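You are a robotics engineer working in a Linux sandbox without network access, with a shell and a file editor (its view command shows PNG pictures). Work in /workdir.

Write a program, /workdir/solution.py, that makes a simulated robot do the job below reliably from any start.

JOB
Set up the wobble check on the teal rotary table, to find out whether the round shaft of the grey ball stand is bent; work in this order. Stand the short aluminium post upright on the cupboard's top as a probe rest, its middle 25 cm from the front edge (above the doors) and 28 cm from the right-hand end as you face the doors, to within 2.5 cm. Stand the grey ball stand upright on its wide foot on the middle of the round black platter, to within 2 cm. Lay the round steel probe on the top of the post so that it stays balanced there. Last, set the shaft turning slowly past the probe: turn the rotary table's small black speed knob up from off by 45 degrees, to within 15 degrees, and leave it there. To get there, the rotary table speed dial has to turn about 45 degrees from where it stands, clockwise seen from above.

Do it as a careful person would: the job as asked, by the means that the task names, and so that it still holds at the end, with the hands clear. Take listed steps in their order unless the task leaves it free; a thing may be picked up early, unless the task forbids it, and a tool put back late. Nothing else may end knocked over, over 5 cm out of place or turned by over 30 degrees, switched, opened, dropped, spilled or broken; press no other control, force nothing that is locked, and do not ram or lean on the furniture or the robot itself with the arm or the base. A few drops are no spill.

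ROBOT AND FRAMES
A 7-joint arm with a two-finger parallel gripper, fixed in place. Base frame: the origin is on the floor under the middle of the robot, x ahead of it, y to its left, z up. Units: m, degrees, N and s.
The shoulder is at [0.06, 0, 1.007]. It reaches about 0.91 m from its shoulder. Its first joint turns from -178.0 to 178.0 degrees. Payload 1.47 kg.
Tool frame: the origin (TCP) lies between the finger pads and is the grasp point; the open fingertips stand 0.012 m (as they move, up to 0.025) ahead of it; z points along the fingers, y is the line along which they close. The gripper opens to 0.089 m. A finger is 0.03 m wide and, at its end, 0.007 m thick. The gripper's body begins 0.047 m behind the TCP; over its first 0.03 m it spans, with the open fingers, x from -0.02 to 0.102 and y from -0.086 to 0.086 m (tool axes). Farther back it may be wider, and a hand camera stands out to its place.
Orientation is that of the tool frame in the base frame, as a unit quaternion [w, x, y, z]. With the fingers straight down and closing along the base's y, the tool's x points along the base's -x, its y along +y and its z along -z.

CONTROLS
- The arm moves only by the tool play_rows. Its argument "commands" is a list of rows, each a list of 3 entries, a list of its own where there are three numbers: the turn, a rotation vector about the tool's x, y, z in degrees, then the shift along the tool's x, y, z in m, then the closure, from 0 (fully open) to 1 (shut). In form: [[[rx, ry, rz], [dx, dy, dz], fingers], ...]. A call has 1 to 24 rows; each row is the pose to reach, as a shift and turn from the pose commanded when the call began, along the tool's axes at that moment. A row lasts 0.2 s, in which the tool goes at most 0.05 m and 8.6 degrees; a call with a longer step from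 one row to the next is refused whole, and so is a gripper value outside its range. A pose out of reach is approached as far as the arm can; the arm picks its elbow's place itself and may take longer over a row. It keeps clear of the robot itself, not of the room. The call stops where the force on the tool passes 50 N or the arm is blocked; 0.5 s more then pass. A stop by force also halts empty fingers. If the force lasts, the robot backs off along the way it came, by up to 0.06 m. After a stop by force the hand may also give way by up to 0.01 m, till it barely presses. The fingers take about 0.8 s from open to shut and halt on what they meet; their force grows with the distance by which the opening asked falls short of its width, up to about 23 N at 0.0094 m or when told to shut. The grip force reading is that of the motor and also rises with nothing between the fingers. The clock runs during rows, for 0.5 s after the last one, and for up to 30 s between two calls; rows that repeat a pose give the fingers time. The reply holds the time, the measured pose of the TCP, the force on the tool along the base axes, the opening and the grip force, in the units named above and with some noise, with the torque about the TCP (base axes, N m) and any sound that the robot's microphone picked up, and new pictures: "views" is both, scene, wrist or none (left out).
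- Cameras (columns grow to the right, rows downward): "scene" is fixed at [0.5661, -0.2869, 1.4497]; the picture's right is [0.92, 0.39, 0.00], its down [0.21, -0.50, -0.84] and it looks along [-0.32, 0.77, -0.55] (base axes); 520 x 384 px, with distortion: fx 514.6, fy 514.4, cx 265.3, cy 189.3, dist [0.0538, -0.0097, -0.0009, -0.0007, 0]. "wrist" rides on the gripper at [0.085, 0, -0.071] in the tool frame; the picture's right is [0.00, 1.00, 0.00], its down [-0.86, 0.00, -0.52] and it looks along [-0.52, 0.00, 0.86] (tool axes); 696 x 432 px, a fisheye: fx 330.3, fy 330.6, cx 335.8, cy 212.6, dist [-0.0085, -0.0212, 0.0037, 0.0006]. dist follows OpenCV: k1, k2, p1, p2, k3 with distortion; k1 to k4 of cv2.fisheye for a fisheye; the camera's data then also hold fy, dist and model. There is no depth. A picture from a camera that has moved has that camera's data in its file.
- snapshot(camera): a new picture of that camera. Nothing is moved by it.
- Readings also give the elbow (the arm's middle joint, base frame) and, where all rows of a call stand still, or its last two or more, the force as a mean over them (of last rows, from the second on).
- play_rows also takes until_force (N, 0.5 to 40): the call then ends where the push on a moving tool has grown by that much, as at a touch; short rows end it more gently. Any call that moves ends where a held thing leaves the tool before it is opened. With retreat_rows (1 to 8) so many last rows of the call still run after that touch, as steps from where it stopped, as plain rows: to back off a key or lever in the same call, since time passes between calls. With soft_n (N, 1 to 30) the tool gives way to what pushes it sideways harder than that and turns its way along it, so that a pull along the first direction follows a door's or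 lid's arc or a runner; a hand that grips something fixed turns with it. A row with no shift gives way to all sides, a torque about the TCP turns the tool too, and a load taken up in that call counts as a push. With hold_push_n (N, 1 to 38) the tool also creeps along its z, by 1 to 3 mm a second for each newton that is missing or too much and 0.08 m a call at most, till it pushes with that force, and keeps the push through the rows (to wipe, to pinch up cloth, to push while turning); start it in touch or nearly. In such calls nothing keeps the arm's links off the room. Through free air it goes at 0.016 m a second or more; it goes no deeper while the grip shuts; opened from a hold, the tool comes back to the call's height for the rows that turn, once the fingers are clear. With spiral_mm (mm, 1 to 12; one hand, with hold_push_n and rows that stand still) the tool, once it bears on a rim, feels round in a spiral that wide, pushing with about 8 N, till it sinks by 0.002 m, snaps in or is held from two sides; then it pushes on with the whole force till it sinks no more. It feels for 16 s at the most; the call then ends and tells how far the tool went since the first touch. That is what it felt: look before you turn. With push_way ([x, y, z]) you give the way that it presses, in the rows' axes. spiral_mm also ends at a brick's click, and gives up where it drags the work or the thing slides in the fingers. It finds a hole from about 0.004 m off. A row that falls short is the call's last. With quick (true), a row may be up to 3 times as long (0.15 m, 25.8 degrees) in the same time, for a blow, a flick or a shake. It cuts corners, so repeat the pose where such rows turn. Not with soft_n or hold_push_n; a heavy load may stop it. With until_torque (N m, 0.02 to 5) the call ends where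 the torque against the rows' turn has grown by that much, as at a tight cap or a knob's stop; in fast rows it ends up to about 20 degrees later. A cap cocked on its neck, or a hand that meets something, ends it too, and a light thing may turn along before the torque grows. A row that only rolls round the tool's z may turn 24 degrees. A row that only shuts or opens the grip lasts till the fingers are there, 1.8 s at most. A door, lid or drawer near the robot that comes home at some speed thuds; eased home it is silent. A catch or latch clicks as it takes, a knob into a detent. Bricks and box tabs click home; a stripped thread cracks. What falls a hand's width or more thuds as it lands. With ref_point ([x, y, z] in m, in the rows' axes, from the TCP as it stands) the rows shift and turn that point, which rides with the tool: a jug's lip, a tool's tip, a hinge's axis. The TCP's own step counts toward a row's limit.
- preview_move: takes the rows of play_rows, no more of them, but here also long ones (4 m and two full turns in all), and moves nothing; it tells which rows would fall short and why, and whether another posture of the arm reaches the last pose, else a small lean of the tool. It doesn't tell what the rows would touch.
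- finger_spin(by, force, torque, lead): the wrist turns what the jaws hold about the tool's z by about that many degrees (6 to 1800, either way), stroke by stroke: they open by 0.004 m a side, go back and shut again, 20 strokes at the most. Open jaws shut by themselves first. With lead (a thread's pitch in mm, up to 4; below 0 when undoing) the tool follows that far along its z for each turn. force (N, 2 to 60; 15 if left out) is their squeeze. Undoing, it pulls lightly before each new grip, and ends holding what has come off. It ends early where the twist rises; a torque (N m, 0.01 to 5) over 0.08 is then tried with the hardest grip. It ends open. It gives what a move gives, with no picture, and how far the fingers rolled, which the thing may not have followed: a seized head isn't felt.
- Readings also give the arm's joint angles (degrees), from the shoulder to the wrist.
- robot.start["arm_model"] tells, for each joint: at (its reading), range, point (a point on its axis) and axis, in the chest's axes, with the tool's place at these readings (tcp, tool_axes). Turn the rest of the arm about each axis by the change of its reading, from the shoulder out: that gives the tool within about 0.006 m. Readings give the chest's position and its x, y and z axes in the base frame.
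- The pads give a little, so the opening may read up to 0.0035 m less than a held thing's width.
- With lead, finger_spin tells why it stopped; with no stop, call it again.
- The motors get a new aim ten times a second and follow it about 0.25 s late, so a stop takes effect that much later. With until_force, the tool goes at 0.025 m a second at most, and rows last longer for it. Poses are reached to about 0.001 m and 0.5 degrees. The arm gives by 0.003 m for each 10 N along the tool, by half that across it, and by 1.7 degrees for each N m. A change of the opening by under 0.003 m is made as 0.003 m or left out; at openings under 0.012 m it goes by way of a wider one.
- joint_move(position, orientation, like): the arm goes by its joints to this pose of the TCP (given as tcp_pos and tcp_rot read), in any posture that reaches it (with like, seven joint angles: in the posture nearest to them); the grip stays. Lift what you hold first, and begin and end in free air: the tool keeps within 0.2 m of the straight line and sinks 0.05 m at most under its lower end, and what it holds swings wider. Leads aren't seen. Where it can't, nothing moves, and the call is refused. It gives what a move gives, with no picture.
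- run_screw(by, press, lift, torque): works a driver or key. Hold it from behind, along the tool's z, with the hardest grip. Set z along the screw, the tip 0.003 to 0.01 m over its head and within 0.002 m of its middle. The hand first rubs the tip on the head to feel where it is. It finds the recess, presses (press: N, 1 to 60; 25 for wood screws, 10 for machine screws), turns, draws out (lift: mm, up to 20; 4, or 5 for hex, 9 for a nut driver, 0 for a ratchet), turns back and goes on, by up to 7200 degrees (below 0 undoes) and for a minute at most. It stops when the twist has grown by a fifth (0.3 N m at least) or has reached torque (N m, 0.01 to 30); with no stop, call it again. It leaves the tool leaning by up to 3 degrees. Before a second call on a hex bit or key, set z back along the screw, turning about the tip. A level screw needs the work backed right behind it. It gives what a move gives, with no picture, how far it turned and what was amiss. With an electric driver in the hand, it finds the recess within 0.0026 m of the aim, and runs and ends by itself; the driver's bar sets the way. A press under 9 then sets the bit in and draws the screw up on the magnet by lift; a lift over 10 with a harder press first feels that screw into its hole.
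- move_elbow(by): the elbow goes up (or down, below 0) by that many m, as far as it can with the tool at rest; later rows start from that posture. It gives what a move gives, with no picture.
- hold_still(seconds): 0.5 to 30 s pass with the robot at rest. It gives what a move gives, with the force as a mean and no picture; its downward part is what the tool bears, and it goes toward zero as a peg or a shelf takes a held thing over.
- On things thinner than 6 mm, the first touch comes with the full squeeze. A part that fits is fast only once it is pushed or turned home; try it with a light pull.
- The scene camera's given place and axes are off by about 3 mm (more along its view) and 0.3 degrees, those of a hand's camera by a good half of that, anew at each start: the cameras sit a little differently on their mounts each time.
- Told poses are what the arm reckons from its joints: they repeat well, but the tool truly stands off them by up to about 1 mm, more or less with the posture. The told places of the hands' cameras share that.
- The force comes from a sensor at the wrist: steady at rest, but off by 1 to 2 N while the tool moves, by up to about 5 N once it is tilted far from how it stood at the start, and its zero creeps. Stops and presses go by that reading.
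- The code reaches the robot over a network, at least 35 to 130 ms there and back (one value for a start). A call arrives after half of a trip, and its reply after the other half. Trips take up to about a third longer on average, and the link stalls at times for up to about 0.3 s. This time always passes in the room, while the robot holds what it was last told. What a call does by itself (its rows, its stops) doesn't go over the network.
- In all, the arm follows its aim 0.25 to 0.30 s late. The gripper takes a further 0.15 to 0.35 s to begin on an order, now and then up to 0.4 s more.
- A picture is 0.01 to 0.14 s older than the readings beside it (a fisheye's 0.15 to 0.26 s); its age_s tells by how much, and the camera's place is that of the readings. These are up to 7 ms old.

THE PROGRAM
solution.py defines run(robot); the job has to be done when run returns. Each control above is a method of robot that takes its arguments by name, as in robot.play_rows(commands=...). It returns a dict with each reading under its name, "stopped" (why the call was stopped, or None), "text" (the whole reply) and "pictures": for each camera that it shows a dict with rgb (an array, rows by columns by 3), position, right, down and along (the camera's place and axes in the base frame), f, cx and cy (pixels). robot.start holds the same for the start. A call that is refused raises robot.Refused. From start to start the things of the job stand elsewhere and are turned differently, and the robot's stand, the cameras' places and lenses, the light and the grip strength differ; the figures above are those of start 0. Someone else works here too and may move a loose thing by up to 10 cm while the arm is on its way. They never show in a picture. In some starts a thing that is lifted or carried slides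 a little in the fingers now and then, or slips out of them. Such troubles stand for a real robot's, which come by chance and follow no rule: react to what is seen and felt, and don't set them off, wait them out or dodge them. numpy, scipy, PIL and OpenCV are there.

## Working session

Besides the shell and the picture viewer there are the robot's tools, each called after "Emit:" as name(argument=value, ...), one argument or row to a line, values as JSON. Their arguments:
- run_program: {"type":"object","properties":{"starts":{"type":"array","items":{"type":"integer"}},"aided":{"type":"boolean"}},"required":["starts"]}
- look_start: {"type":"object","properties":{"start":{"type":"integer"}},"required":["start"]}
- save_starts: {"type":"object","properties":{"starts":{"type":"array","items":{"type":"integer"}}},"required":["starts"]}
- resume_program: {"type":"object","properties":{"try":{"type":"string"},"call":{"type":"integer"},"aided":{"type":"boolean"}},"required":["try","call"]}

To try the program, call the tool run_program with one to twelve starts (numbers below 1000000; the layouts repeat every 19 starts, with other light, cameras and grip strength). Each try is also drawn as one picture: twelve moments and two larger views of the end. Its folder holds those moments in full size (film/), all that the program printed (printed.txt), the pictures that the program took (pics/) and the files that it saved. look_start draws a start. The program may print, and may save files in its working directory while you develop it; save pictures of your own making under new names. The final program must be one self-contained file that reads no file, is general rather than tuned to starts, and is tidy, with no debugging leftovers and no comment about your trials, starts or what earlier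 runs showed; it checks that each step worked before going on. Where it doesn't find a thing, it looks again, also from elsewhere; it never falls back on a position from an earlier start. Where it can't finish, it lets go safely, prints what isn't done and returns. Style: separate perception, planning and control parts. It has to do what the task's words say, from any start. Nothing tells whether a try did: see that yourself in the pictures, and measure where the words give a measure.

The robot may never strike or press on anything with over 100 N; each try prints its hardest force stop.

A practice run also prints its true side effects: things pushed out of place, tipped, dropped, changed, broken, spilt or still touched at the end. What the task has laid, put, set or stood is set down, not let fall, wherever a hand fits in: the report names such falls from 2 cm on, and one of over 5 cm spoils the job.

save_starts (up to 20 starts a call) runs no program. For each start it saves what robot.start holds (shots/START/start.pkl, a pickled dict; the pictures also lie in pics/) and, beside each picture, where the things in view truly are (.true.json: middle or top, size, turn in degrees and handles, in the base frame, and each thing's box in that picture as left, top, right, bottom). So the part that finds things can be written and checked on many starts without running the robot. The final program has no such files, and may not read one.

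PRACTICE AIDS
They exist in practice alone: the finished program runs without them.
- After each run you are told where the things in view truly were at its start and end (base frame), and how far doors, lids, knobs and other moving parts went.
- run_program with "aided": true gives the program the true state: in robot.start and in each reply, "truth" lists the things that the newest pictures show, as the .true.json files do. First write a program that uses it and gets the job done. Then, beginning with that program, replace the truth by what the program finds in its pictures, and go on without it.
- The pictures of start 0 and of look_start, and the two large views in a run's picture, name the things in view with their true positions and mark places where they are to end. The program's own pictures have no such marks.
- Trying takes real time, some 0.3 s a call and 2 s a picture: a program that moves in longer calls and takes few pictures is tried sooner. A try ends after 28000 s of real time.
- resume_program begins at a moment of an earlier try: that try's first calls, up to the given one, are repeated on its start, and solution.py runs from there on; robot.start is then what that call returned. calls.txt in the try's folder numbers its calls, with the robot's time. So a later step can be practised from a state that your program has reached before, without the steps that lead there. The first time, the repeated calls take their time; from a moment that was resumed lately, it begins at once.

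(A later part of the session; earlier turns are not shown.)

```bash
cd /workdir; cat src/p5_world.py src/p6_plan.py
```

```text
# ======================================================================================
# Perception: what is known of the room
# ======================================================================================

KNOB = "speed knob"


def height_range(thing, pose):
    heights = pose.outward(thing.shell)[..., 2]
    return heights.min(-1), heights.max(-1)


class World:
    """The bench, the loose things as they were last seen, and the room that all of them take up."""
    MAP_STEP, CLUTTER_HEIGHT = 0.004, 0.035

    def __init__(self, bench, mount):
        self.bench, self.mount = bench, mount
        self.poses = {}
        self.false_leads = {thing: [] for thing in THINGS}
        self.clutter = None
        self.knob_angle = 0.0

    def prepared(self, view):
        view.remount(self.mount)
        view.cast = self.bench.colour_cast(view)
        return view

    def spots(self, thing, step):
        """Points on which the thing may rest; for the probe they include the post's top."""
        points = self.bench.area(step)
        points[:, 2] = self.bench.support(points)
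        if thing is PROBE and POST in self.poses:
            post = self.poses[POST]
            over = POST.distance(post.inward(points * [1, 1, 0] + post.at * UP)) < 0
            points[over, 2] = height_range(POST, post)[1]
        return points

    def update(self, things, views):
        """Looks for the things where they were last, or else all over the top; returns those not found."""
        known = {thing: self.poses.pop(thing) for thing in things if thing in self.poses}
        fits = {thing: refit(thing, views, pose) for thing, pose in known.items()}
        self.poses.update({thing: pose for thing, (pose, score) in fits.items() if score >= thing.sure_from})
        if POST in known and PROBE in self.poses and self.lies_on(self.poses[PROBE], known[POST]):
            self.poses[POST] = known[POST]      # its top is hidden, but it holds the probe up
        for thing in things:
            if thing not in self.poses:
                found = search(thing, views, lambda step: self.spots(thing, step))
                found += [fits[thing]] if thing in fits else []
                found = [(pose, score - self.doubt(thing, pose)) for pose, score in found]
                pose, score = max(found, key=lambda fit: fit[1], default=(None, 0.0))
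                if score >= thing.found_from:
                    self.poses[thing] = pose
        return [thing for thing in things if thing not in self.poses]

    def doubt(self, thing, pose):
        """What to take off a sighting's score: all if it lies inside of something, some if it has misled before."""
        if self.clearance(pose.outward(thing.shell), height_range(thing, pose)[0], thing).min() < -0.008:
            return np.inf
        return 0.15 * sum(np.linalg.norm(pose.at - lead) < 0.02 for lead in self.false_leads[thing])

    def confirm(self, thing, view):
        """The thing's pose from a close look; raises Trouble if it is no longer where it was seen."""
        before = self.poses.pop(thing)
        pose, score = refit(thing, [view], before)
        if score < thing.found_from or np.linalg.norm(pose.at - before.at) > 0.012:
            self.false_leads[thing].append(before.at)
            raise Trouble(f"the {thing.name} is not where it was seen")
        self.poses[thing] = pose
        return pose

    @staticmethod
    def lies_on(probe, post):
        return abs(probe.at[2] - height_range(POST, post)[1] - PROBE_RADIUS) < 0.004 \
            and np.linalg.norm((probe.at - post.at)[:2]) < POST_SIDE / 2

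    def map_clutter(self, views):
        """Notes how far each place on the top is from other things: what is very bright or dark in all pictures."""
        backs, lefts = np.arange(0, CUPBOARD_DEPTH, self.MAP_STEP), np.arange(0, 0.7, self.MAP_STEP)
        points = self.bench.corner.outward(lattice(backs, lefts, [0.015])).reshape(len(backs), len(lefts), 3)
        odd, shown = np.ones(points.shape[:2], bool), np.zeros(points.shape[:2], bool)
        for view in views:
            pixels = view.project(points)
            light, seen = sample(blurred(view.light, 1.5), pixels), sample(view.clear, pixels) > 0.99
            usual = cv2.medianBlur(np.uint8(40 * np.where(seen, light, np.median(light))), 51) / 40
            odd &= ~seen | (light > usual + 0.25) | (light < usual - 0.6)
            shown |= seen
        odd &= shown & (self.clearance(points, self.bench.top) > 0.02) & (backs[:, None] > 0.02)
        self.clutter = self.MAP_STEP * cv2.distanceTransform(np.uint8(~odd), cv2.DIST_L2, 3)

    def clutter_distance(self, points):
        local = self.bench.corner.inward(points)
        cells = np.clip(local[..., 1::-1] / self.MAP_STEP, 0, np.array(self.clutter.shape[::-1]) - 1)
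        return np.maximum(sample(self.clutter, cells), local[..., 2] - self.CLUTTER_HEIGHT)

    def clearance(self, points, floor, without=None):
        """Each point's distance from the wall and from all that is known to stand higher than the floor."""
        table, above = self.bench.table.inward(points), floor + 0.004 - self.bench.table.at[2]
        distances = [CUPBOARD_DEPTH - 0.02 - self.bench.corner.inward(points)[..., 0]]
        if CASE_TOP > above:
            distances.append(block_distance(table, (CASE_FRONT, -CASE_SIDE, CASE_FOOT),
                                            (CASE_BACK, CASE_SIDE, CASE_TOP)))
        if 0.0 > above:
            distances.append(round_distance(table, PLATTER_RADIUS, CASE_FOOT, 0.0))
        if KNOB_TOP > above and without is not KNOB:
            distances.append(round_distance(table - (KNOB_AT, 0, 0), KNOB_RADIUS, CASE_TOP, KNOB_TOP))
        distances += [thing.distance(pose.inward(points)) for thing, pose in self.poses.items()
                      if thing is not without and height_range(thing, pose)[1] > floor + 0.004]
        return np.min(distances, axis=0)


# ======================================================================================
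# Planning
# ======================================================================================

HOVER = 0.11            # above a grasp, for a close look
SLIDE_ROOM = 0.03       # left free under a tall thing in the hand, in case it slides down
RELEASE_GAP = 0.014     # how much wider than a thing the fingers are when they leave it
GRASP_GAPS = {0.03: 0.0, RELEASE_GAP: 1.0, 0.009: 2.5}      # and when they come to it, with a cost for each
KNOB_OPENING, KNOB_GRIP = 0.05, 0.008

# Where the hand's camera looks from: back and left of the platter, height over the top, heading from "back", tilt.
FROM_RIGHT, FROM_FRONT = (-0.04, 0.05, 0.40, 90.0, 30.0), (-0.20, 0.22, 0.43, 0.0, 38.0)
FROM_LEFT, OVER_KNOB = (-0.08, -0.02, 0.36, -80.0, 25.0), (-0.17, 0.0, 0.36, 0.0, 35.0)
OVER_LEFT, OVER_BACK = (-0.08, 0.17, 0.34, 60.0, 40.0), (-0.02, 0.13, 0.34, 20.0, 45.0)
SURVEYS = ((FROM_FRONT, FROM_RIGHT), (OVER_KNOB, OVER_LEFT), (FROM_LEFT, OVER_BACK))


def station_pose(table, station):
    """The tool's pose that puts the camera at a station."""
    back, left, height, heading, tilt = station
    return table @ Pose(np.array([back, left, CASE_FOOT + height]), tool_axes(heading, tilt)) \
        @ Pose(-HAND_CAMERA, np.eye(3))


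class Reach:
    """What suits the arm, judged from its shoulder."""

    def __init__(self, shoulder):
        self.shoulder = shoulder

    def wrist(self, tool):
        return tool.at - WRIST_BEHIND_TCP * tool.axis - self.shoulder

    def roll(self, tool):
        """About the angle of the last joint, which cannot pass half a turn."""
        return wrap(heading_of(self.wrist(tool)) - tool_angles(tool.axes)[0])

    def posture(self, tool):
        """Joint angles like those with which the arm should take the pose: elbow up, in line with the hand."""
        return [float(heading_of(self.wrist(tool))), 0.0, 0.0, 85.0, 0.0, 80.0, float(self.roll(tool))]

    def cost(self, tools):
        """How awkward each pose is, together with the way down to it; infinite where it is not to be had."""
        _, tilt, lean = tool_angles(tools.axes)
        stretch, roll = np.linalg.norm(self.wrist(tools.raised(HOVER)), axis=-1), abs(self.roll(tools))
        cost = (abs(tilt) / 30 + abs(lean) / 10 + 2 * ramp(roll, 90, 165)
                + 3 * ramp(stretch, 0.675, 0.72) + 3 * ramp(stretch, 0.40, 0.28))
        return np.where((tilt > -51) & (tilt < 62) & (abs(lean) < 22) & (stretch < 0.72) & (roll < 165), cost, np.inf)

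    def line(self, start, end, step, turn):
        """Poses along the straight way, at most step and turn apart, turning the way that the last joint can."""
        first, last = tool_angles(start.axes), tool_angles(end.axes)
        swing = wrap(heading_of(self.wrist(end)) - heading_of(self.wrist(start)))
        last[0] = first[0] + swing - self.roll(end) + self.roll(start)
        count = np.ceil(max(np.linalg.norm(end.at - start.at) / step, np.linalg.norm(last - first) / turn, 1))
        shares = np.arange(1, count + 1)[:, None] / count
        return Pose(start.at + shares * (end.at - start.at), tool_axes(*(first + shares * (last - first)).T))


@dataclass
class Plan:
    """A way to move a thing from its start to its goal. The grip is the tool's pose in the thing's frame."""
    thing: object
    start: Pose
    goal: Pose
    grip: Pose
    opening: float
    approach_height: float = None
    carry_height: float = None

    @property
    def pick(self):
        return self.start @ self.grip

    @property
    def place(self):
        return self.goal @ self.grip

    @property
    def lowest(self):
        """The height of the open hand's lowest point at the grasp."""
        return self.pick.outward(hand_points(self.opening))[:, 2].min()

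    @property
    def waypoints(self):
        return [self.pick.at_height(self.approach_height), self.pick, self.pick.at_height(self.carry_height),
                self.place.at_height(self.carry_height), self.place, self.place.raised(HOVER)]


class Planner:
    """Chooses grasps, goals and heights that keep the hand clear of everything."""

    def __init__(self, world, reach):
        self.world, self.reach = world, reach
        self.failed_tips = []       # where the fingertips were in grasps that did not work

    def goals(self, thing):
        """The poses that the job allows for the thing, and a cost for each."""
        bench, turns = self.world.bench, span(0, 345, 15)
        headings, rest = bench.left + turns, thing.rests[0]
        if thing is STAND:
            return rest.poses(np.tile(bench.table.at, (len(turns), 1)), headings), np.zeros(len(turns))
        if thing is PROBE:      # best pointing at the stand's shaft
            top = self.world.poses[POST].at + POST_HEIGHT / 2 * UP
            return rest.poses(np.tile(top, (len(turns), 1)), headings), abs(wrap(turns, 180)) / 20
        poses = rest.poses(np.tile(bench.post_goal, (2 * len(turns), 1)), np.tile(headings, 2))
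        poses.axes[len(turns):] *= [1, -1, -1]      # either end may be up
        return poses, np.tile(abs(wrap(turns, 90)) / 45, 2)

    def in_the_way(self, thing, goal):
        """Another thing that lies on this one or where it has to go; or None."""
        poses = self.world.poses
        if thing is POST and PROBE in poses and self.world.lies_on(poses[PROBE], poses[POST]):
            return PROBE
        for other, pose in poses.items():
            if other is not thing and thing is not PROBE and other.distance(pose.inward(goal.outward(thing.shell))).min() < 0.004:
                return other
        return None

    def crowd_around(self, thing):
        """The thing itself, then the things near it that come later in the job, the nearest first."""
        poses = self.world.poses
        apart = {other: np.linalg.norm(pose.at - poses[thing].at) for other, pose in poses.items()
                 if THINGS.index(other) >= THINGS.index(thing)}
        return [other for other in sorted(apart, key=apart.get) if apart[other] < 0.11]

    def spare_places(self, thing):
        """Free places to put the thing down as it rests now; for one that has fallen, such that it can be stood up."""
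        world, bench, pose = self.world, self.world.bench, self.world.poses[thing]
        back, left, headings = lattice(span(0.06, 0.36, 0.03), span(0.27, 0.51, 0.03), span(0, 330, 30)).T
        rest = thing.rests[0 if is_upright(pose) else -1]
        places = rest.poses(bench.corner.outward(np.c_[back, left, 0 * back]), headings)
        costs = np.linalg.norm(places.at - pose.at, axis=1) / 0.2
        costs += self.crowding(places.raised(0.002).outward(thing.shell), bench.top, thing, 0.03)
        if thing is not POST:
            costs[np.linalg.norm(places.at - bench.post_goal, axis=1) < 0.09] = np.inf
        if thing is not PROBE and not is_upright(pose):
            tools = (places @ Pose(0.015 * UP, tool_axes(180.0, -42.0))).raised(0.018)
            costs += self.reach.cost(tools) + self.crowding(tools.outward(hand_points(0.06)), bench.top, thing, 0.02)
        best = np.argsort(costs)[:40]
        return places[best], costs[best]

    def crowding(self, points, floor, without, wanted=0.012):
        """For each set of points, a cost for being nearer to other things than wanted; infinite if they meet."""
        room = self.world.clearance(points, floor, without).min(-1)
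        clutter = self.world.clutter_distance(points).min(-1)
        cost = 9 * ramp(room, wanted, 0.0) ** 2 + 0.5 * ramp(room, 0.03, 0.01) + 5 * ramp(clutter, wanted, 0.0)
        return np.where((room > 0) & (points[..., 2].min(-1) > floor), cost, np.inf)

    def grasps(self, thing):
        """Poses of the tool that hold the thing well and touch nothing else, with their openings and costs."""
        start = self.world.poses[thing]
        floor = height_range(thing, start)[0]
        sides, tilts, places, backs = lattice(thing.grip_sides, span(-175, 180, 5), list(thing.grip_places),
                                              (0.0, 0.017)).T
        tools = start @ Pose(places[:, None] * UP, tool_axes(sides, tilts)) @ Pose(-backs[:, None] * UP, np.eye(3))
        costs = self.reach.cost(tools) + [thing.grip_places[place] for place in places] + 1.5 * (backs > 0)
        best = np.argsort(costs)[:min(1500, np.isfinite(costs).sum())]
        tools, costs = tools[best], costs[best]
        lowest = tools.outward(hand_points(thing.grip_width))[..., 2].min(1)
        tools = tools.raised(np.maximum(floor + 0.002 - lowest, 0.0))

        core = start.outward(span(-thing.length / 2, thing.length / 2, 0.002)[:, None] * UP)
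        x, _, z = np.moveaxis((core - tools.at[:, None]) @ tools.axes, -1, 0)
        behind_tips = fingertip_reach(thing.grip_width) - z
        between_pads = 0.002 * ((abs(x) < 0.0145) & (behind_tips > 0.001) & (behind_tips < 0.036)).sum(1)
        tools, costs = tools[between_pads > 0.007], (costs + ramp(between_pads, 0.02, 0.0))[between_pads > 0.007]

        options = []
        for gap, price in GRASP_GAPS.items():
            points = tools.outward(hand_points(thing.grip_width + gap))
            straddles = thing.distance(start.inward(points)).min(1) > 0.003
            total = costs + price + self.crowding(points, floor, thing)
            for tips in self.failed_tips:
                apart = np.linalg.norm(fingertips(tools, thing.grip_width + gap)[:, :, None, :2] - tips[:, :2], axis=-1)
                total += 3.0 * ramp(apart.min(-1), 0.016, 0.0).sum(-1)
            options.append(np.where(straddles, total, np.inf))
        costs, openings = np.min(options, 0), thing.grip_width + np.array(list(GRASP_GAPS))[np.argmin(options, 0)]
        return tools[np.isfinite(costs)], openings[np.isfinite(costs)], costs[np.isfinite(costs)]

    def plans(self, thing, goals, goal_costs, hand):
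        """Plans that are clear of all known things, the best first. The hand is at the given pose now."""
        start = self.world.poses[thing]
        tools, openings, costs = self.grasps(thing)
        grips = start.inverse() @ tools
        costs = costs + abs(self.reach.roll(tools) - self.reach.roll(hand)) / 360
        pairs = np.array([costs[i] + goal_costs + self.reach.cost(goals @ grips[i])
                          + abs(self.reach.roll(goals @ grips[i]) - self.reach.roll(tools[i])) / 120
                          for i in range(len(costs))]).reshape(len(costs), len(goal_costs))
        ranked, floor = [], height_range(thing, goals[0])[0]
        for i in np.argsort(pairs.min(1))[:40]:
            points = (goals @ grips[i]).outward(hand_points(thing.grip_width + RELEASE_GAP))
            totals = pairs[i] + self.crowding(points, floor, thing)
            ranked += [(totals[j], i, j) for j in np.flatnonzero(np.isfinite(totals))]
        offered = []
        for _, i, j in sorted(ranked):
            plan = Plan(thing, start, goals[j], grips[i], openings[i])
            if len(offered) < 60 and not any(angle_between(plan.pick, other.pick) < 12
                                             and angle_between(plan.place, other.place) < 25 for other in offered):
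                offered.append(plan)
                plan.approach_height = self.clear_height(hand, plan.pick, plan.pick.at[2] + HOVER,
                                                         hand_points(MAX_OPENING), 0.03)
                plan.carry_height = self.carry_height(plan)
                if plan.approach_height is not None and plan.carry_height is not None:
                    yield plan

    def carry_height(self, plan):
        load = plan.grip.inward(plan.thing.shell)
        slide = 0.0 if plan.thing is PROBE else SLIDE_ROOM
        lowest = max(plan.pick.at[2], plan.place.at[2]) + slide + 0.012
        return self.clear_height(plan.pick, plan.place, lowest, np.vstack([load, hand_points(plan.thing.grip_width)]),
                                 0.012, plan.thing, slide)

    def clear_height(self, start, end, lowest, points, margin, without=None, sag=0.0):
        """The least height at which points of the tool's frame pass over everything from start to end; or None."""
        for height in lowest + span(0.0, 0.12, 0.01):
            line = self.reach.line(start.at_height(max(height, start.at[2])), end.at_height(height), 0.015, 10.0)
            swept = line.raised(-sag).outward(points)
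            if (self.world.clearance(swept, self.world.bench.top, without).min() > margin
                    and swept[..., 2].min() > self.world.bench.top + World.CLUTTER_HEIGHT - sag):
                return height
        return None

    def knob_axes(self):
        """The tool's axes for taking the knob, such that the whole turn is easy and clear of the things."""
        headings, costs = span(0, 345, 15), 0.0
        at = np.tile(self.world.bench.knob + KNOB_GRIP * UP, (len(headings), 1))
        for turn in span(-KNOB_TURN, 0.0, 15):
            tools = Pose(at, tool_axes(headings + turn))
            costs = costs + self.reach.cost(tools) + abs(self.reach.roll(tools)) / 180 + self.crowding(
                tools.outward(hand_points(KNOB_OPENING)), self.world.bench.table.at[2] + CASE_TOP, KNOB, 0.02)
        if not np.isfinite(costs.min()):
            raise Trouble("there is no room for the hand at the speed knob")
        return tool_axes(headings[np.argmin(costs)])
```

```bash
cd /workdir; cat src/p7_arm.py src/p8_job.py; cat dev/harness.txt dev/hook_drop.txt dev/t14.py dev/t20.py dev/snaps.py dev/lg.sh dev/lib.py
```

```text
# ======================================================================================
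# Control
# ======================================================================================

class Arm:
    """Moves of the arm and the fingers, each checked against the readings."""
    MAX_ROWS = 24
    FAST, CARRYING, GUARDED, CREEPING = 0.04, 0.015, 0.004, 0.0015      # m in a row

    def __init__(self, robot):
        self.robot, self.reading = robot, robot.start
        chest = Pose(np.array(robot.start["chest position"]), np.array(robot.start["chest axes"]).T)
        self.reach = Reach(chest.outward(np.array(robot.start["arm_model"]["point"][1])))
        self.aimed_opening = min(self.opening, MAX_OPENING)
        self.held = None

    @property
    def pose(self):
        w, x, y, z = self.reading["tcp_rot"]
        return Pose(np.array(self.reading["tcp_pos"]), Rotation.from_quat([x, y, z, w]).as_matrix())

    @property
    def opening(self):
        return self.reading["width"]

    def call(self, control, **arguments):
        try:
            return getattr(self.robot, control)(**arguments)
        except self.robot.Refused as refusal:
            raise Trouble(f"the robot refused: {refusal}") from None

    def view(self, camera="wrist"):
        picture = self.call("snapshot", camera=camera)["pictures"][camera]
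        return View(picture, self.pose, self.opening) if camera == "wrist" else View(picture)

    def rows(self, poses):
        steps = self.pose.inverse() @ poses
        closure = float(np.clip(1 - self.aimed_opening / MAX_OPENING, 0, 1))
        return [[turn.tolist(), shift.tolist(), closure]
                for turn, shift in zip(Rotation.from_matrix(steps.axes).as_rotvec(degrees=True), steps.at)]

    def can_follow(self, waypoints):
        legs = [self.reach.line(start, end, 0.3, 45.0) for start, end in zip([self.pose] + waypoints, waypoints)]
        rows = [row for leg in legs for row in self.rows(leg)]
        try:
            return "would fall short" not in self.call("preview_move", commands=rows)["text"]
        except Trouble:
            return False

    def play(self, target, step, turn=7.0, **options):
        """Goes straight toward the target; tells whether something stopped the arm on the way."""
        line = self.reach.line(self.pose, target, step, turn)
        for first in range(0, len(line.at), self.MAX_ROWS):
            self.reading = self.call("play_rows", commands=self.rows(line[first:first + self.MAX_ROWS]), **options)
            if self.held and self.opening < self.held.grip_width - 0.006:
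                name, self.held = self.held.name, None
                raise Trouble(f"the {name} slipped out of the fingers")
            if self.reading["stopped"]:
                return True
        return False

    def check_arrival(self, target):
        if np.linalg.norm(self.pose.at - target.at) > 0.005 or angle_between(self.pose, target) > 3:
            raise Trouble("the arm did not get where it should")

    def move(self, target, step=FAST, turn=7.0, **options):
        self.play(target, step, turn, **options)
        self.check_arrival(target)

    def fly(self, target):
        """Goes to a pose well above everything, in a fresh posture."""
        quaternion = np.roll(Rotation.from_matrix(target.axes).as_quat(), 1)
        self.reading = self.call("joint_move", position=target.at.tolist(), orientation=quaternion.tolist(),
                                 like=self.reach.posture(target))
        self.check_arrival(target)

    def rise_to(self, height, step=FAST):
        if self.pose.at[2] < height - 0.005:
            self.play(self.pose.at_height(height), step)

    def feel_down(self, target, step=CREEPING):
        """Goes down toward the target until the hand is stopped twice at the same height; tells whether it was."""
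        stopped_at = np.inf
        for _ in range(8):
            if not self.play(target, step, until_force=3.0):
                self.check_arrival(target)
                return False
            if self.pose.at[2] > stopped_at - 0.002:
                return True
            stopped_at, step = self.pose.at[2], 0.001
        raise Trouble("the hand is hindered on its way down")

    def set_opening(self, opening, **options):
        self.aimed_opening = opening
        self.play(self.pose, self.FAST, **options)

    def close_on(self, width, name, **options):
        self.set_opening(0.0, **options)
        if abs(self.opening - width) > 0.005:
            raise Trouble(f"the fingers did not get hold of the {name}")

    def release(self):
        """Opens gently: first just enough to lose touch."""
        self.held, width = None, self.opening
        self.set_opening(width + 0.006)
        self.set_opening(width + RELEASE_GAP)


# ======================================================================================
# The job
# ======================================================================================

class Job:
    """Looks at the bench, does the first step that is not done yet, and looks again, till all is done."""
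    ROUNDS = 22
    STEPS = {POST: "standing the post at its place on the top", STAND: "standing the ball stand on the platter",
             PROBE: "laying the probe on the post", KNOB: "turning the speed knob up"}

    def __init__(self, robot):
        self.arm = Arm(robot)
        self.first_views = [View(robot.start["pictures"]["scene"]),
                            View(robot.start["pictures"]["wrist"], self.arm.pose, self.arm.opening)]
        self.world = self.planner = None
        self.travel_height = self.arm.pose.at[2]
        self.set_down = set()       # the things that the hand has set down at their goals, each after those before it

    def run(self):
        undone = list(self.STEPS)
        for remaining in reversed(range(self.ROUNDS)):
            try:
                self.survey(self.learn_bench() if self.world is None else None)
                undone = [step for step in self.STEPS if not self.is_done(step)]
                if not undone or not remaining:
                    break
                self.turn_knob() if undone[0] is KNOB else self.bring(undone[0])
            except Trouble as trouble:
                print(f"Trouble: {trouble}.")
                self.let_go()
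        print("Not done: " + "; ".join(self.STEPS[step] for step in undone) + "." if undone
              else "The wobble check is set up.")

    def is_done(self, step):
        world, poses = self.world, self.world.poses
        if step is KNOB:
            return abs(world.knob_angle - KNOB_TURN) < 7
        if step not in poses or step not in self.set_down:
            return False
        if step is PROBE:
            return POST in poses and world.lies_on(poses[PROBE], poses[POST]) \
                and np.linalg.norm((poses[PROBE].at - poses[POST].at)[:2]) < 0.014
        goal, allowed = (world.bench.post_goal, 0.016) if step is POST else (world.bench.table.at, 0.013)
        return is_upright(poses[step]) and np.linalg.norm(poses[step].at - step.length / 2 * UP - goal) < allowed

    # ---- looking

    def look(self):
        return self.world.prepared(self.arm.view())

    def views_from(self, table, stations):
        """Pictures from those of the stations that the arm can get to."""
        views = []
        self.arm.rise_to(self.travel_height)
        if self.arm.aimed_opening < MAX_OPENING - 0.003:
            self.arm.set_opening(MAX_OPENING)
        for station in stations:
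            try:
                self.arm.fly(station_pose(table, station))
                views.append(self.arm.view())
            except Trouble as trouble:
                print(f"No picture from one place: {trouble}.")
        if not views:
            raise Trouble("the arm cannot get to where it would see the bench")
        return views

    def look_around(self):
        """The rotary table's rough place: from the first pictures, or else from more of them, all around."""
        views, shoulder = list(self.first_views), self.arm.reach.shoulder
        self.first_views = []
        for heading in (0, 50, -50, 100, -100, None):
            rough = find_table(views)
            if rough is not None:
                return rough
            if heading is not None:
                self.arm.fly(Pose(shoulder + 0.33 * level(heading) + 0.25 * UP, tool_axes(heading, 50.0)))
                views = views[-2:] + [self.arm.view(), self.arm.view("scene")]
        raise Trouble("the rotary table is not to be seen")

    def learn_bench(self):
        """Measures the rotary table and the cupboard's top; returns the pictures that show the loose things best."""
        rough = self.look_around()
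        self.travel_height = rough[2] + 0.19
        views = []
        for stations in ((FROM_LEFT, OVER_KNOB) + SURVEYS[0], (OVER_LEFT, OVER_BACK)):
            views += self.views_from(table_pose(rough), stations)
            rough, _ = climb(lambda tries: table_match(views, tries), rough, [0.01, 0.01, 0.01, 3.0])
            try:
                table, mount = fit_table(views, rough)
                self.world = World(Bench(table, find_corner(views, table)), mount)
            except Trouble as trouble:
                print(f"Looking again: {trouble}.")
                continue
            self.planner = Planner(self.world, self.arm.reach)
            return views[-2:]
        raise Trouble("the bench could not be measured")

    def survey(self, views=None):
        """Finds the loose things, from further stations for those that the first pictures do not show."""
        missing = THINGS
        for stations in SURVEYS:
            views = [self.world.prepared(view) for view in views or self.views_from(self.world.bench.table, stations)]
            missing = self.world.update(missing, views)
            if stations is SURVEYS[0]:
                self.world.map_clutter(views)
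            if not missing:
                return
            views = None
        for thing in missing:
            self.world.false_leads[thing].clear()

    # ---- moving the things

    def bring(self, thing):
        """Moves the thing to its goal. Where that cannot be done, it or another thing is first put aside."""
        if thing not in self.world.poses:
            raise Trouble(f"the {thing.name} is not to be seen")
        goals, costs = self.planner.goals(thing)
        obstacle = self.planner.in_the_way(thing, goals[0])
        plan = None if obstacle else self.choose(thing, goals, costs)
        if plan:
            self.put(self.take(plan))
            self.set_down.add(thing)
            return
        for aside in self.planner.crowd_around(obstacle or thing):
            plan = self.choose(aside, *self.planner.spare_places(aside))
            if plan:
                self.put(self.take(plan))
                return
        raise Trouble(f"there is no room to move the {(obstacle or thing).name}")

    def choose(self, thing, goals, costs):
        plans = islice(self.planner.plans(thing, goals, costs, self.arm.pose), 25)
        return next((plan for plan in plans if self.arm.can_follow(plan.waypoints)), None)

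    def take(self, plan):
        """Closes the fingers on the thing, looking twice on the way down; returns the plan as it turned out."""
        arm, world, thing = self.arm, self.world, plan.thing
        arm.aimed_opening = plan.opening
        arm.move(plan.pick.at_height(plan.approach_height))
        if plan.approach_height > plan.pick.at[2] + HOVER + 0.005:
            arm.move(plan.pick.raised(HOVER))
        plan = replace(plan, start=world.confirm(thing, self.look()))
        floor, top = height_range(thing, plan.start)
        arm.move(plan.pick.raised(top + 0.012 - plan.lowest), Arm.CARRYING)
        world.confirm(thing, self.look())

        gap = plan.lowest - floor
        if gap > 0.008:
            blocked = arm.feel_down(plan.pick, Arm.GUARDED)
        else:       # a flat grasp: the surface is felt for, as the fingertips must all but reach it
            arm.feel_down(plan.pick.raised(-gap - 0.009))
            blocked = arm.pose.at[2] > plan.pick.at[2] - gap + 0.008
            if not blocked:
                arm.move(plan.pick.at_height(arm.pose.at[2] + gap), Arm.GUARDED)
        self.planner.failed_tips.append(fingertips(plan.pick, plan.opening))
        if blocked:
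            raise Trouble(f"the fingers met something on their way to the {thing.name}")
        arm.close_on(thing.grip_width, thing.name)
        arm.held = thing
        del world.poses[thing]
        world.false_leads[thing].clear()
        self.planner.failed_tips.clear()
        self.set_down -= set(THINGS[THINGS.index(thing):])
        return plan

    def put(self, plan):
        """Carries the held thing to its goal and sets it down there; back to its start if that does not work."""
        try:
            self.carry(plan, plan.goal)
        except Trouble:
            if self.arm.held:
                self.carry(plan, plan.start)
            raise

    def carry(self, plan, goal):
        arm, place = self.arm, goal @ plan.grip
        arm.rise_to(plan.carry_height, Arm.CARRYING)
        arm.move(place.at_height(plan.carry_height), Arm.CARRYING)
        touched = plan.carry_height > place.at[2] + 0.045 and arm.feel_down(place.raised(0.04), Arm.GUARDED)
        if not (touched or arm.feel_down(place.raised(-0.015))):
            raise Trouble(f"there is nothing under the {plan.thing.name} to set it on")
        arm.release()
        self.world.poses[plan.thing] = goal
        arm.rise_to(arm.pose.at[2] + 0.07, Arm.CARRYING)

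    def let_go(self):
        """After trouble: sets down what is still held, frees the fingers and lifts the hand clear."""
        arm = self.arm
        try:
            if arm.held:
                arm.feel_down(arm.pose.at_height(self.world.bench.top), Arm.GUARDED)
            if arm.aimed_opening == 0.0:
                arm.release()
            arm.rise_to(self.travel_height, Arm.CARRYING)
        except Trouble as trouble:
            print(f"Trouble in letting go: {trouble}.")

    # ---- the knob

    def turn_knob(self):
        """Reads the knob's pointer, turns it by what is missing, and reads it again."""
        arm, world = self.arm, self.world
        hold = Pose(world.bench.knob + KNOB_GRIP * UP, self.planner.knob_axes())
        arm.move(hold.at_height(self.travel_height))
        arm.aimed_opening = KNOB_OPENING
        arm.move(hold.raised(0.06))
        middle, world.knob_angle = read_knob(self.look(), world.bench)
        if self.is_done(KNOB):
            return
        hold = Pose(middle + KNOB_GRIP * UP, hold.axes)
        arm.move(hold.raised(0.035), Arm.CARRYING)
        if arm.feel_down(hold, Arm.GUARDED):
            raise Trouble("the fingers met something on their way to the speed knob")
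        arm.close_on(2 * KNOB_RADIUS, KNOB, soft_n=4.0)
        turn = np.clip(world.knob_angle - KNOB_TURN, -KNOB_TURN - 5, KNOB_TURN)
        arm.play(Pose(arm.pose.at, about_z(turn) @ arm.pose.axes), Arm.GUARDED, 4.0, soft_n=4.0)
        arm.release()
        arm.move(arm.pose.raised(0.06), Arm.CARRYING)
        _, world.knob_angle = read_knob(self.look(), world.bench)


def run(robot):
    Job(robot).run()


# ---------------- development harness (not part of the final program)
import builtins as _b, pickle as _pk, time as _t, traceback as _tb
_log = open('log.txt', 'w'); _t0 = _t.time()
def print(*a): _b.print(*a, file=_log, flush=True)
class _Stop(BaseException): pass
class _Proxy:
    def __init__(s, r):
        s._r, s.start, s.Refused, s.n, s.last, s.shots, s.truth = r, r.start, r.Refused, 0, r.start, [], {}
        s.note(r.start)
    def note(s, rep):
        for t in rep.get('truth') or []: s.truth[t['name']] = t
    def short(s):
        o = ''
        for n, k in (('short aluminium post', 'P'), ('grey ball stand', 'S'), ('steel probe', 'R')):
            t = s.truth.get(n)
            if t: o += f" {k}{t['centre']}/{t['yaw']:.0f}/{t['tilt']}".replace(', ', ',')
        return o
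    def __getattr__(s, name):
        f = getattr(s._r, name)
        def g(**kw):
            s.n += 1
            if s.n > 700 or _t.time() - _t0 > 1500: raise _Stop()
            who = '<'.join(x.name for x in _tb.extract_stack()[-7:-2][::-1] if x.name not in ('run', 'call', 'play', '<genexpr>', '<listcomp>'))
            try: rep = f(**kw)
            except s.Refused as e:
                print(s.n, name, who, 'REFUSED', e); raise
            s.note(rep)
            if name == 'snapshot':
                pic = dict(rep['pictures'][kw['camera']]); pic['rgb'] = cv2.imencode('.png', pic['rgb'])[1]
                w, x, y, z = s.last['tcp_rot']
                s.shots.append(dict(tag=who, n=s.n, pic=pic, truth=dict(s.truth), p=np.array(s.last['tcp_pos']), R=Rotation.from_quat([x, y, z, w]).as_matrix(), w=s.last['width']))
                print(s.n, 'SNAP', len(s.shots) - 1, who, s.short())
            elif name == 'preview_move': print(s.n, 'preview', rep['text'][:150].split('truth')[0].strip())
            else:
                s.last = l = rep; w, x, y, z = l['tcp_rot']
                an = tool_angles(Rotation.from_quat([x, y, z, w]).as_matrix()).round().tolist()
                print(s.n, who, f"t{l['clock']} p{l['tcp_pos']} a{an} F{l['ft_force']} w{l['width']} q{[round(v) for v in l['joint angles']]}".replace(', ', ','),
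                      'STOP ' + l['stopped'][:60] if l['stopped'] else '', l.get('heard', ''), 'SHORT' if 'out of reach' in l['text'] else '')
            return rep
        return g
def _d(p): return f"{p.at.round(3).tolist()} ax{p.axis.round(2).tolist()}".replace(', ', ',')
_refit, _search, _knob, _fit, _corner = refit, search, read_knob, fit_table, find_corner
_depth = [0]
def refit(thing, views, pose):
    p, sc = _refit(thing, views, pose)
    if not _depth[0]: print('      refit', thing.name, _d(p), f'{sc:.2f}')
    return p, sc
def search(thing, views, spots):
    _depth[0] += 1; t = _t.time(); F = _search(thing, views, spots); _depth[0] -= 1
    print('      search', thing.name, f'{_t.time()-t:.0f}s', ' | '.join(f'{_d(p)} {sc:.2f}' for p, sc in F[:3])); return F
def read_knob(v, b):
    m, a = _knob(v, b); print('      knob', m.round(4), round(a, 1)); return m, a
def fit_table(v, r):
    t, m = _fit(v, r); print('      table', t.at.round(4), heading_of(t.axes[:, 0]).round(1), 'mount', m.round(4)); return t, m
def find_corner(v, t):
    c = _corner(v, t); print('      corner', c.at.round(4), heading_of(c.axes[:, 0]).round(1), 'goal', Bench(t, c).post_goal.round(4)); return c
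def run(robot):
    r = _Proxy(robot); job = Job(r)
    try:
        _hook(job, r); job.run()
    except _Stop: print('HARNESS STOP')
    except Exception: print(_tb.format_exc()); _b.print('CRASH', _tb.format_exc()[-300:])
    _pk.dump(r.shots, open('log.pkl', 'wb'))
    print('real', round(_t.time() - _t0))
    _log.close()
    _b.print(' '.join(l.strip().replace('Trouble: the ', '')[:34] + ';' for l in open('log.txt') if l[:1].isalpha() and 'slipped' not in l)[:420], open('log.txt').read().count('slipped'), 'slips')
def _hook(job, r): pass
# forced drops at a random point of the carry
_carry = Job.carry
_drops = {}
def _drop_carry(self, plan, goal):
    arm, place = self.arm, goal @ plan.grip
    n = _drops.get(plan.thing.name, 0)
    if n < _DROPS[plan.thing.name] and np.linalg.norm((plan.pick.at - place.at)[:2]) > 0.04 and abs(plan.start.axis[2] - goal.axis[2]) < 0.3 and any(np.linalg.norm((goal.at - g)[:2]) < 0.02 for g in (self.world.bench.post_goal, self.world.bench.table.at)):
        _drops[plan.thing.name] = n + 1
        u = _rng.uniform(*_RANGE[plan.thing.name])
        top, far = plan.pick.at_height(plan.carry_height), place.at_height(plan.carry_height)
        if u < 0: line = arm.reach.line(arm.pose, top.raised(u * 0.1), Arm.CARRYING, 7.0)
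        else:
            arm.rise_to(plan.carry_height, Arm.CARRYING)
            line = arm.reach.line(arm.pose, far, Arm.CARRYING, 7.0)
        rows = arm.rows(line); k = len(rows) - 1 if u < 0 else min(int(u * len(rows)), len(rows) - 1)
        rows = rows[max(0, k - 18) * 0:k + 4][:24]
        for row in rows[max(k - 1, 0):]: row[2] = float(1 - (plan.thing.grip_width + 0.004) / MAX_OPENING)
        print('FORCED', plan.thing.name, round(u, 2))
        arm.reading = arm.call('play_rows', commands=rows)
        arm.held = None
        raise Trouble(f"the {plan.thing.name} slipped out of the fingers")
    return _carry(self, plan, goal)
Job.carry = _drop_carry
def _hook(job, r):
    global _rng
    _rng = np.random.default_rng(int(np.asarray(r.start['pictures']['scene']['rgb']).sum()))
_DROPS = {'post': 1, 'ball stand': 1, 'probe': 1}; _RANGE = {'post': (0.3, 0.8), 'ball stand': (0.1, 0.6), 'probe': (0.65, 0.95)}
import sys,re,os; sys.path.insert(0,'/workdir/dev')
from lib import *
def bench_of(r):
    t=open(f'/workdir/runs/{r}/log.txt').read()
    f=lambda s:np.array(s.split(),float)
    m=re.findall(r'table \[(.*?)\] (\S+) mount \[(.*?)\]',t,re.S)[-1]; c=re.findall(r'corner \[(.*?)\] (\S+)',t)[-1]
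    return World(Bench(Pose(f(m[0]),about_z(float(m[1]))),Pose(f(c[0]),about_z(float(c[1])))),f(m[2]))
if __name__=='__main__':
  ring = level(span(0, 345, 15))
  for r in sorted(os.listdir('runs')):
    if r<'006': continue
    L=load(r); W=bench_of(r); bench=W.bench
    for l in [l for l in L if 'turn_knob' in l['tag']]:
        view=W.prepared(l['v'])
        def match(points, pattern):
            pixels = view.project(points)
            return correlation(sample(view.light, pixels), pattern, sample(view.clear, pixels), 0.1)
        o=[]
        for radii in ((0.0105, 0.012, 0.014, 0.0155),(0.011,0.0125,0.0155,0.017),(0.012,0.013,0.0155,0.0165)):
            rim = np.vstack([radius * ring - 0.005 * UP for radius in radii])
            shift, rs = climb(lambda tries: match(bench.knob + tries[:, None] + rim, np.repeat([0, 0, 1, 1], len(ring))),np.zeros(3), [0.003, 0.003, 0.0])
            middle=bench.knob+shift
            bar = lattice([-0.0028, -0.0007, 0.0007, 0.0028], span(0.003, 0.0105, 0.0015), [0.0])
            def pointer(tries):
                axes = bench.table.axes @ about_z(-tries[:, 0])
                return match(Pose(middle + tries[:, 1:] * axes[..., 0], axes).outward(bar), 1.0 * (abs(bar[:, 0]) < 0.001))
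            seeds = lattice(span(-90, 265, 5), [-0.001, 0.0, 0.001])
            (angle, _), bs = climb(pointer, seeds[np.argmax(pointer(seeds))], [4.0, 0.0005])
            o.append(f'{middle[:2].round(4)} {rs:.2f} {angle:5.1f} {bs:.2f}')
        print(r,l['n'],' | '.join(o))
import sys,time; sys.path.insert(0,'/workdir/dev')
from lib import *
from t14 import bench_of
def setup(r,i):
    L=load(r); W=bench_of(r); V=[W.prepared(L[i]['v']),W.prepared(L[i+1]['v'])]
    W.update(THINGS,V); W.map_clutter(V)
    P=Planner(W,Reach(np.array([0.06,0,1.007]))); return L,W,P,Pose(L[i+1]['p'],L[i+1]['R'])
def show(P,thing,goals,costs,hand,n=3):
    t=time.time()
    for pl in islice(P.plans(thing,goals,costs,hand),n):
        print('  pick',pl.pick.at.round(3),tool_angles(pl.pick.axes).round(),'w',round(pl.opening,3),'grip',pl.grip.at.round(3),'place',pl.place.at.round(3),tool_angles(pl.place.axes).round(),'h',round(pl.carry_height,3))
    print('  time',round(time.time()-t,1))
if __name__=='__main__':
  for a in sys.argv[1:]:
    r,i,k=a.split(':'); L,W,P,hand=setup(r,int(i)); th=THINGS[int(k)]
    print(r,{t.name:(p.at.round(3).tolist(),p.axis.round(2).tolist()) for t,p in W.poses.items()})
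    show(P,th,*P.goals(th),hand); show(P,th,*P.spare_places(th),hand)
import sys; sys.path.insert(0,'/workdir/dev')
from lib import *
ims=[]
for a in sys.argv[1:]:
    r,ii=a.split(':'); L=load(r)
    for i in ii.split(','): ims.append(np.clip(L[int(i)]['v'].rgb*1.2,0,255))
sheet(ims,2)
#!/bin/bash
# lg.sh run from-call to-call
awk -v a=$2 -v b=$3 '{ if ($1 ~ /^[0-9]+$/) n=$1; if (n>=a && n<=b) print }' /workdir/runs/$1/log.txt | grep -v -E "set_opening<views|fly<views|rise_to<views|SNAP.*survey" | sed -E 's/ q\[[^]]*\]//; s/stopped in row [0-9]+: the //; s/force on the tool changed.*/touch/; s/<bring//; s/ t[0-9.]+ / /' | cut -c1-${4:-190}
import glob,pickle,json,types,sys,numpy as np,cv2
src=''.join(open(f).read() for f in sorted(glob.glob('/workdir/src/p*.py')))
S=types.ModuleType('S'); sys.modules['S']=S; exec(compile(src,'solution','exec'),S.__dict__)
from S import *
def rot_of(q): return Rotation.from_quat([q[1],q[2],q[3],q[0]]).as_matrix()
def load(run):
    L=pickle.load(open(f'/workdir/runs/{run}/log.pkl','rb'))
    for l in L:
        if l['pic']['rgb'].ndim<3: l['pic']['rgb']=cv2.imdecode(l['pic']['rgb'],1)
        l['v']=View(l['pic'],Pose(l['p'],l['R']),l['w'])
    return L
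def start(s):
    d=pickle.load(open(f'/workdir/shots/{s}/start.pkl','rb')); T={}
    for c in ('scene','wrist'):
        for t in json.load(open(f'/workdir/shots/{s}/pics/000_{c}.true.json'))['things']: T[t['name']]=t
    return [View(d['pictures']['scene']),View(d['pictures']['wrist'],Pose(np.array(d['tcp_pos']),rot_of(d['tcp_rot'])),d['width'])],T
RUNS=['003_start0','004_start1','004_start2','004_start3','004_start4','004_start7']
def dots(im,px,col,sc=1):
    for x,y in np.asarray(px).reshape(-1,2):
        x,y=int(round((x+.5)*sc-.5)),int(round((y+.5)*sc-.5))
        if 0<=x<im.shape[1] and 0<=y<im.shape[0]: im[y,x]=col
def sheet(ims,n,name='a'):
    ims=list(ims)
    while len(ims)%n: ims.append(ims[0]*0)
    cv2.imwrite(f'/workdir/dev/{name}.png',np.vstack([np.hstack(ims[i:i+n]) for i in range(0,len(ims),n)]).astype(np.uint8)[:,:,::-1])
PN,SN,RN='short aluminium post','grey ball stand','steel probe'
```

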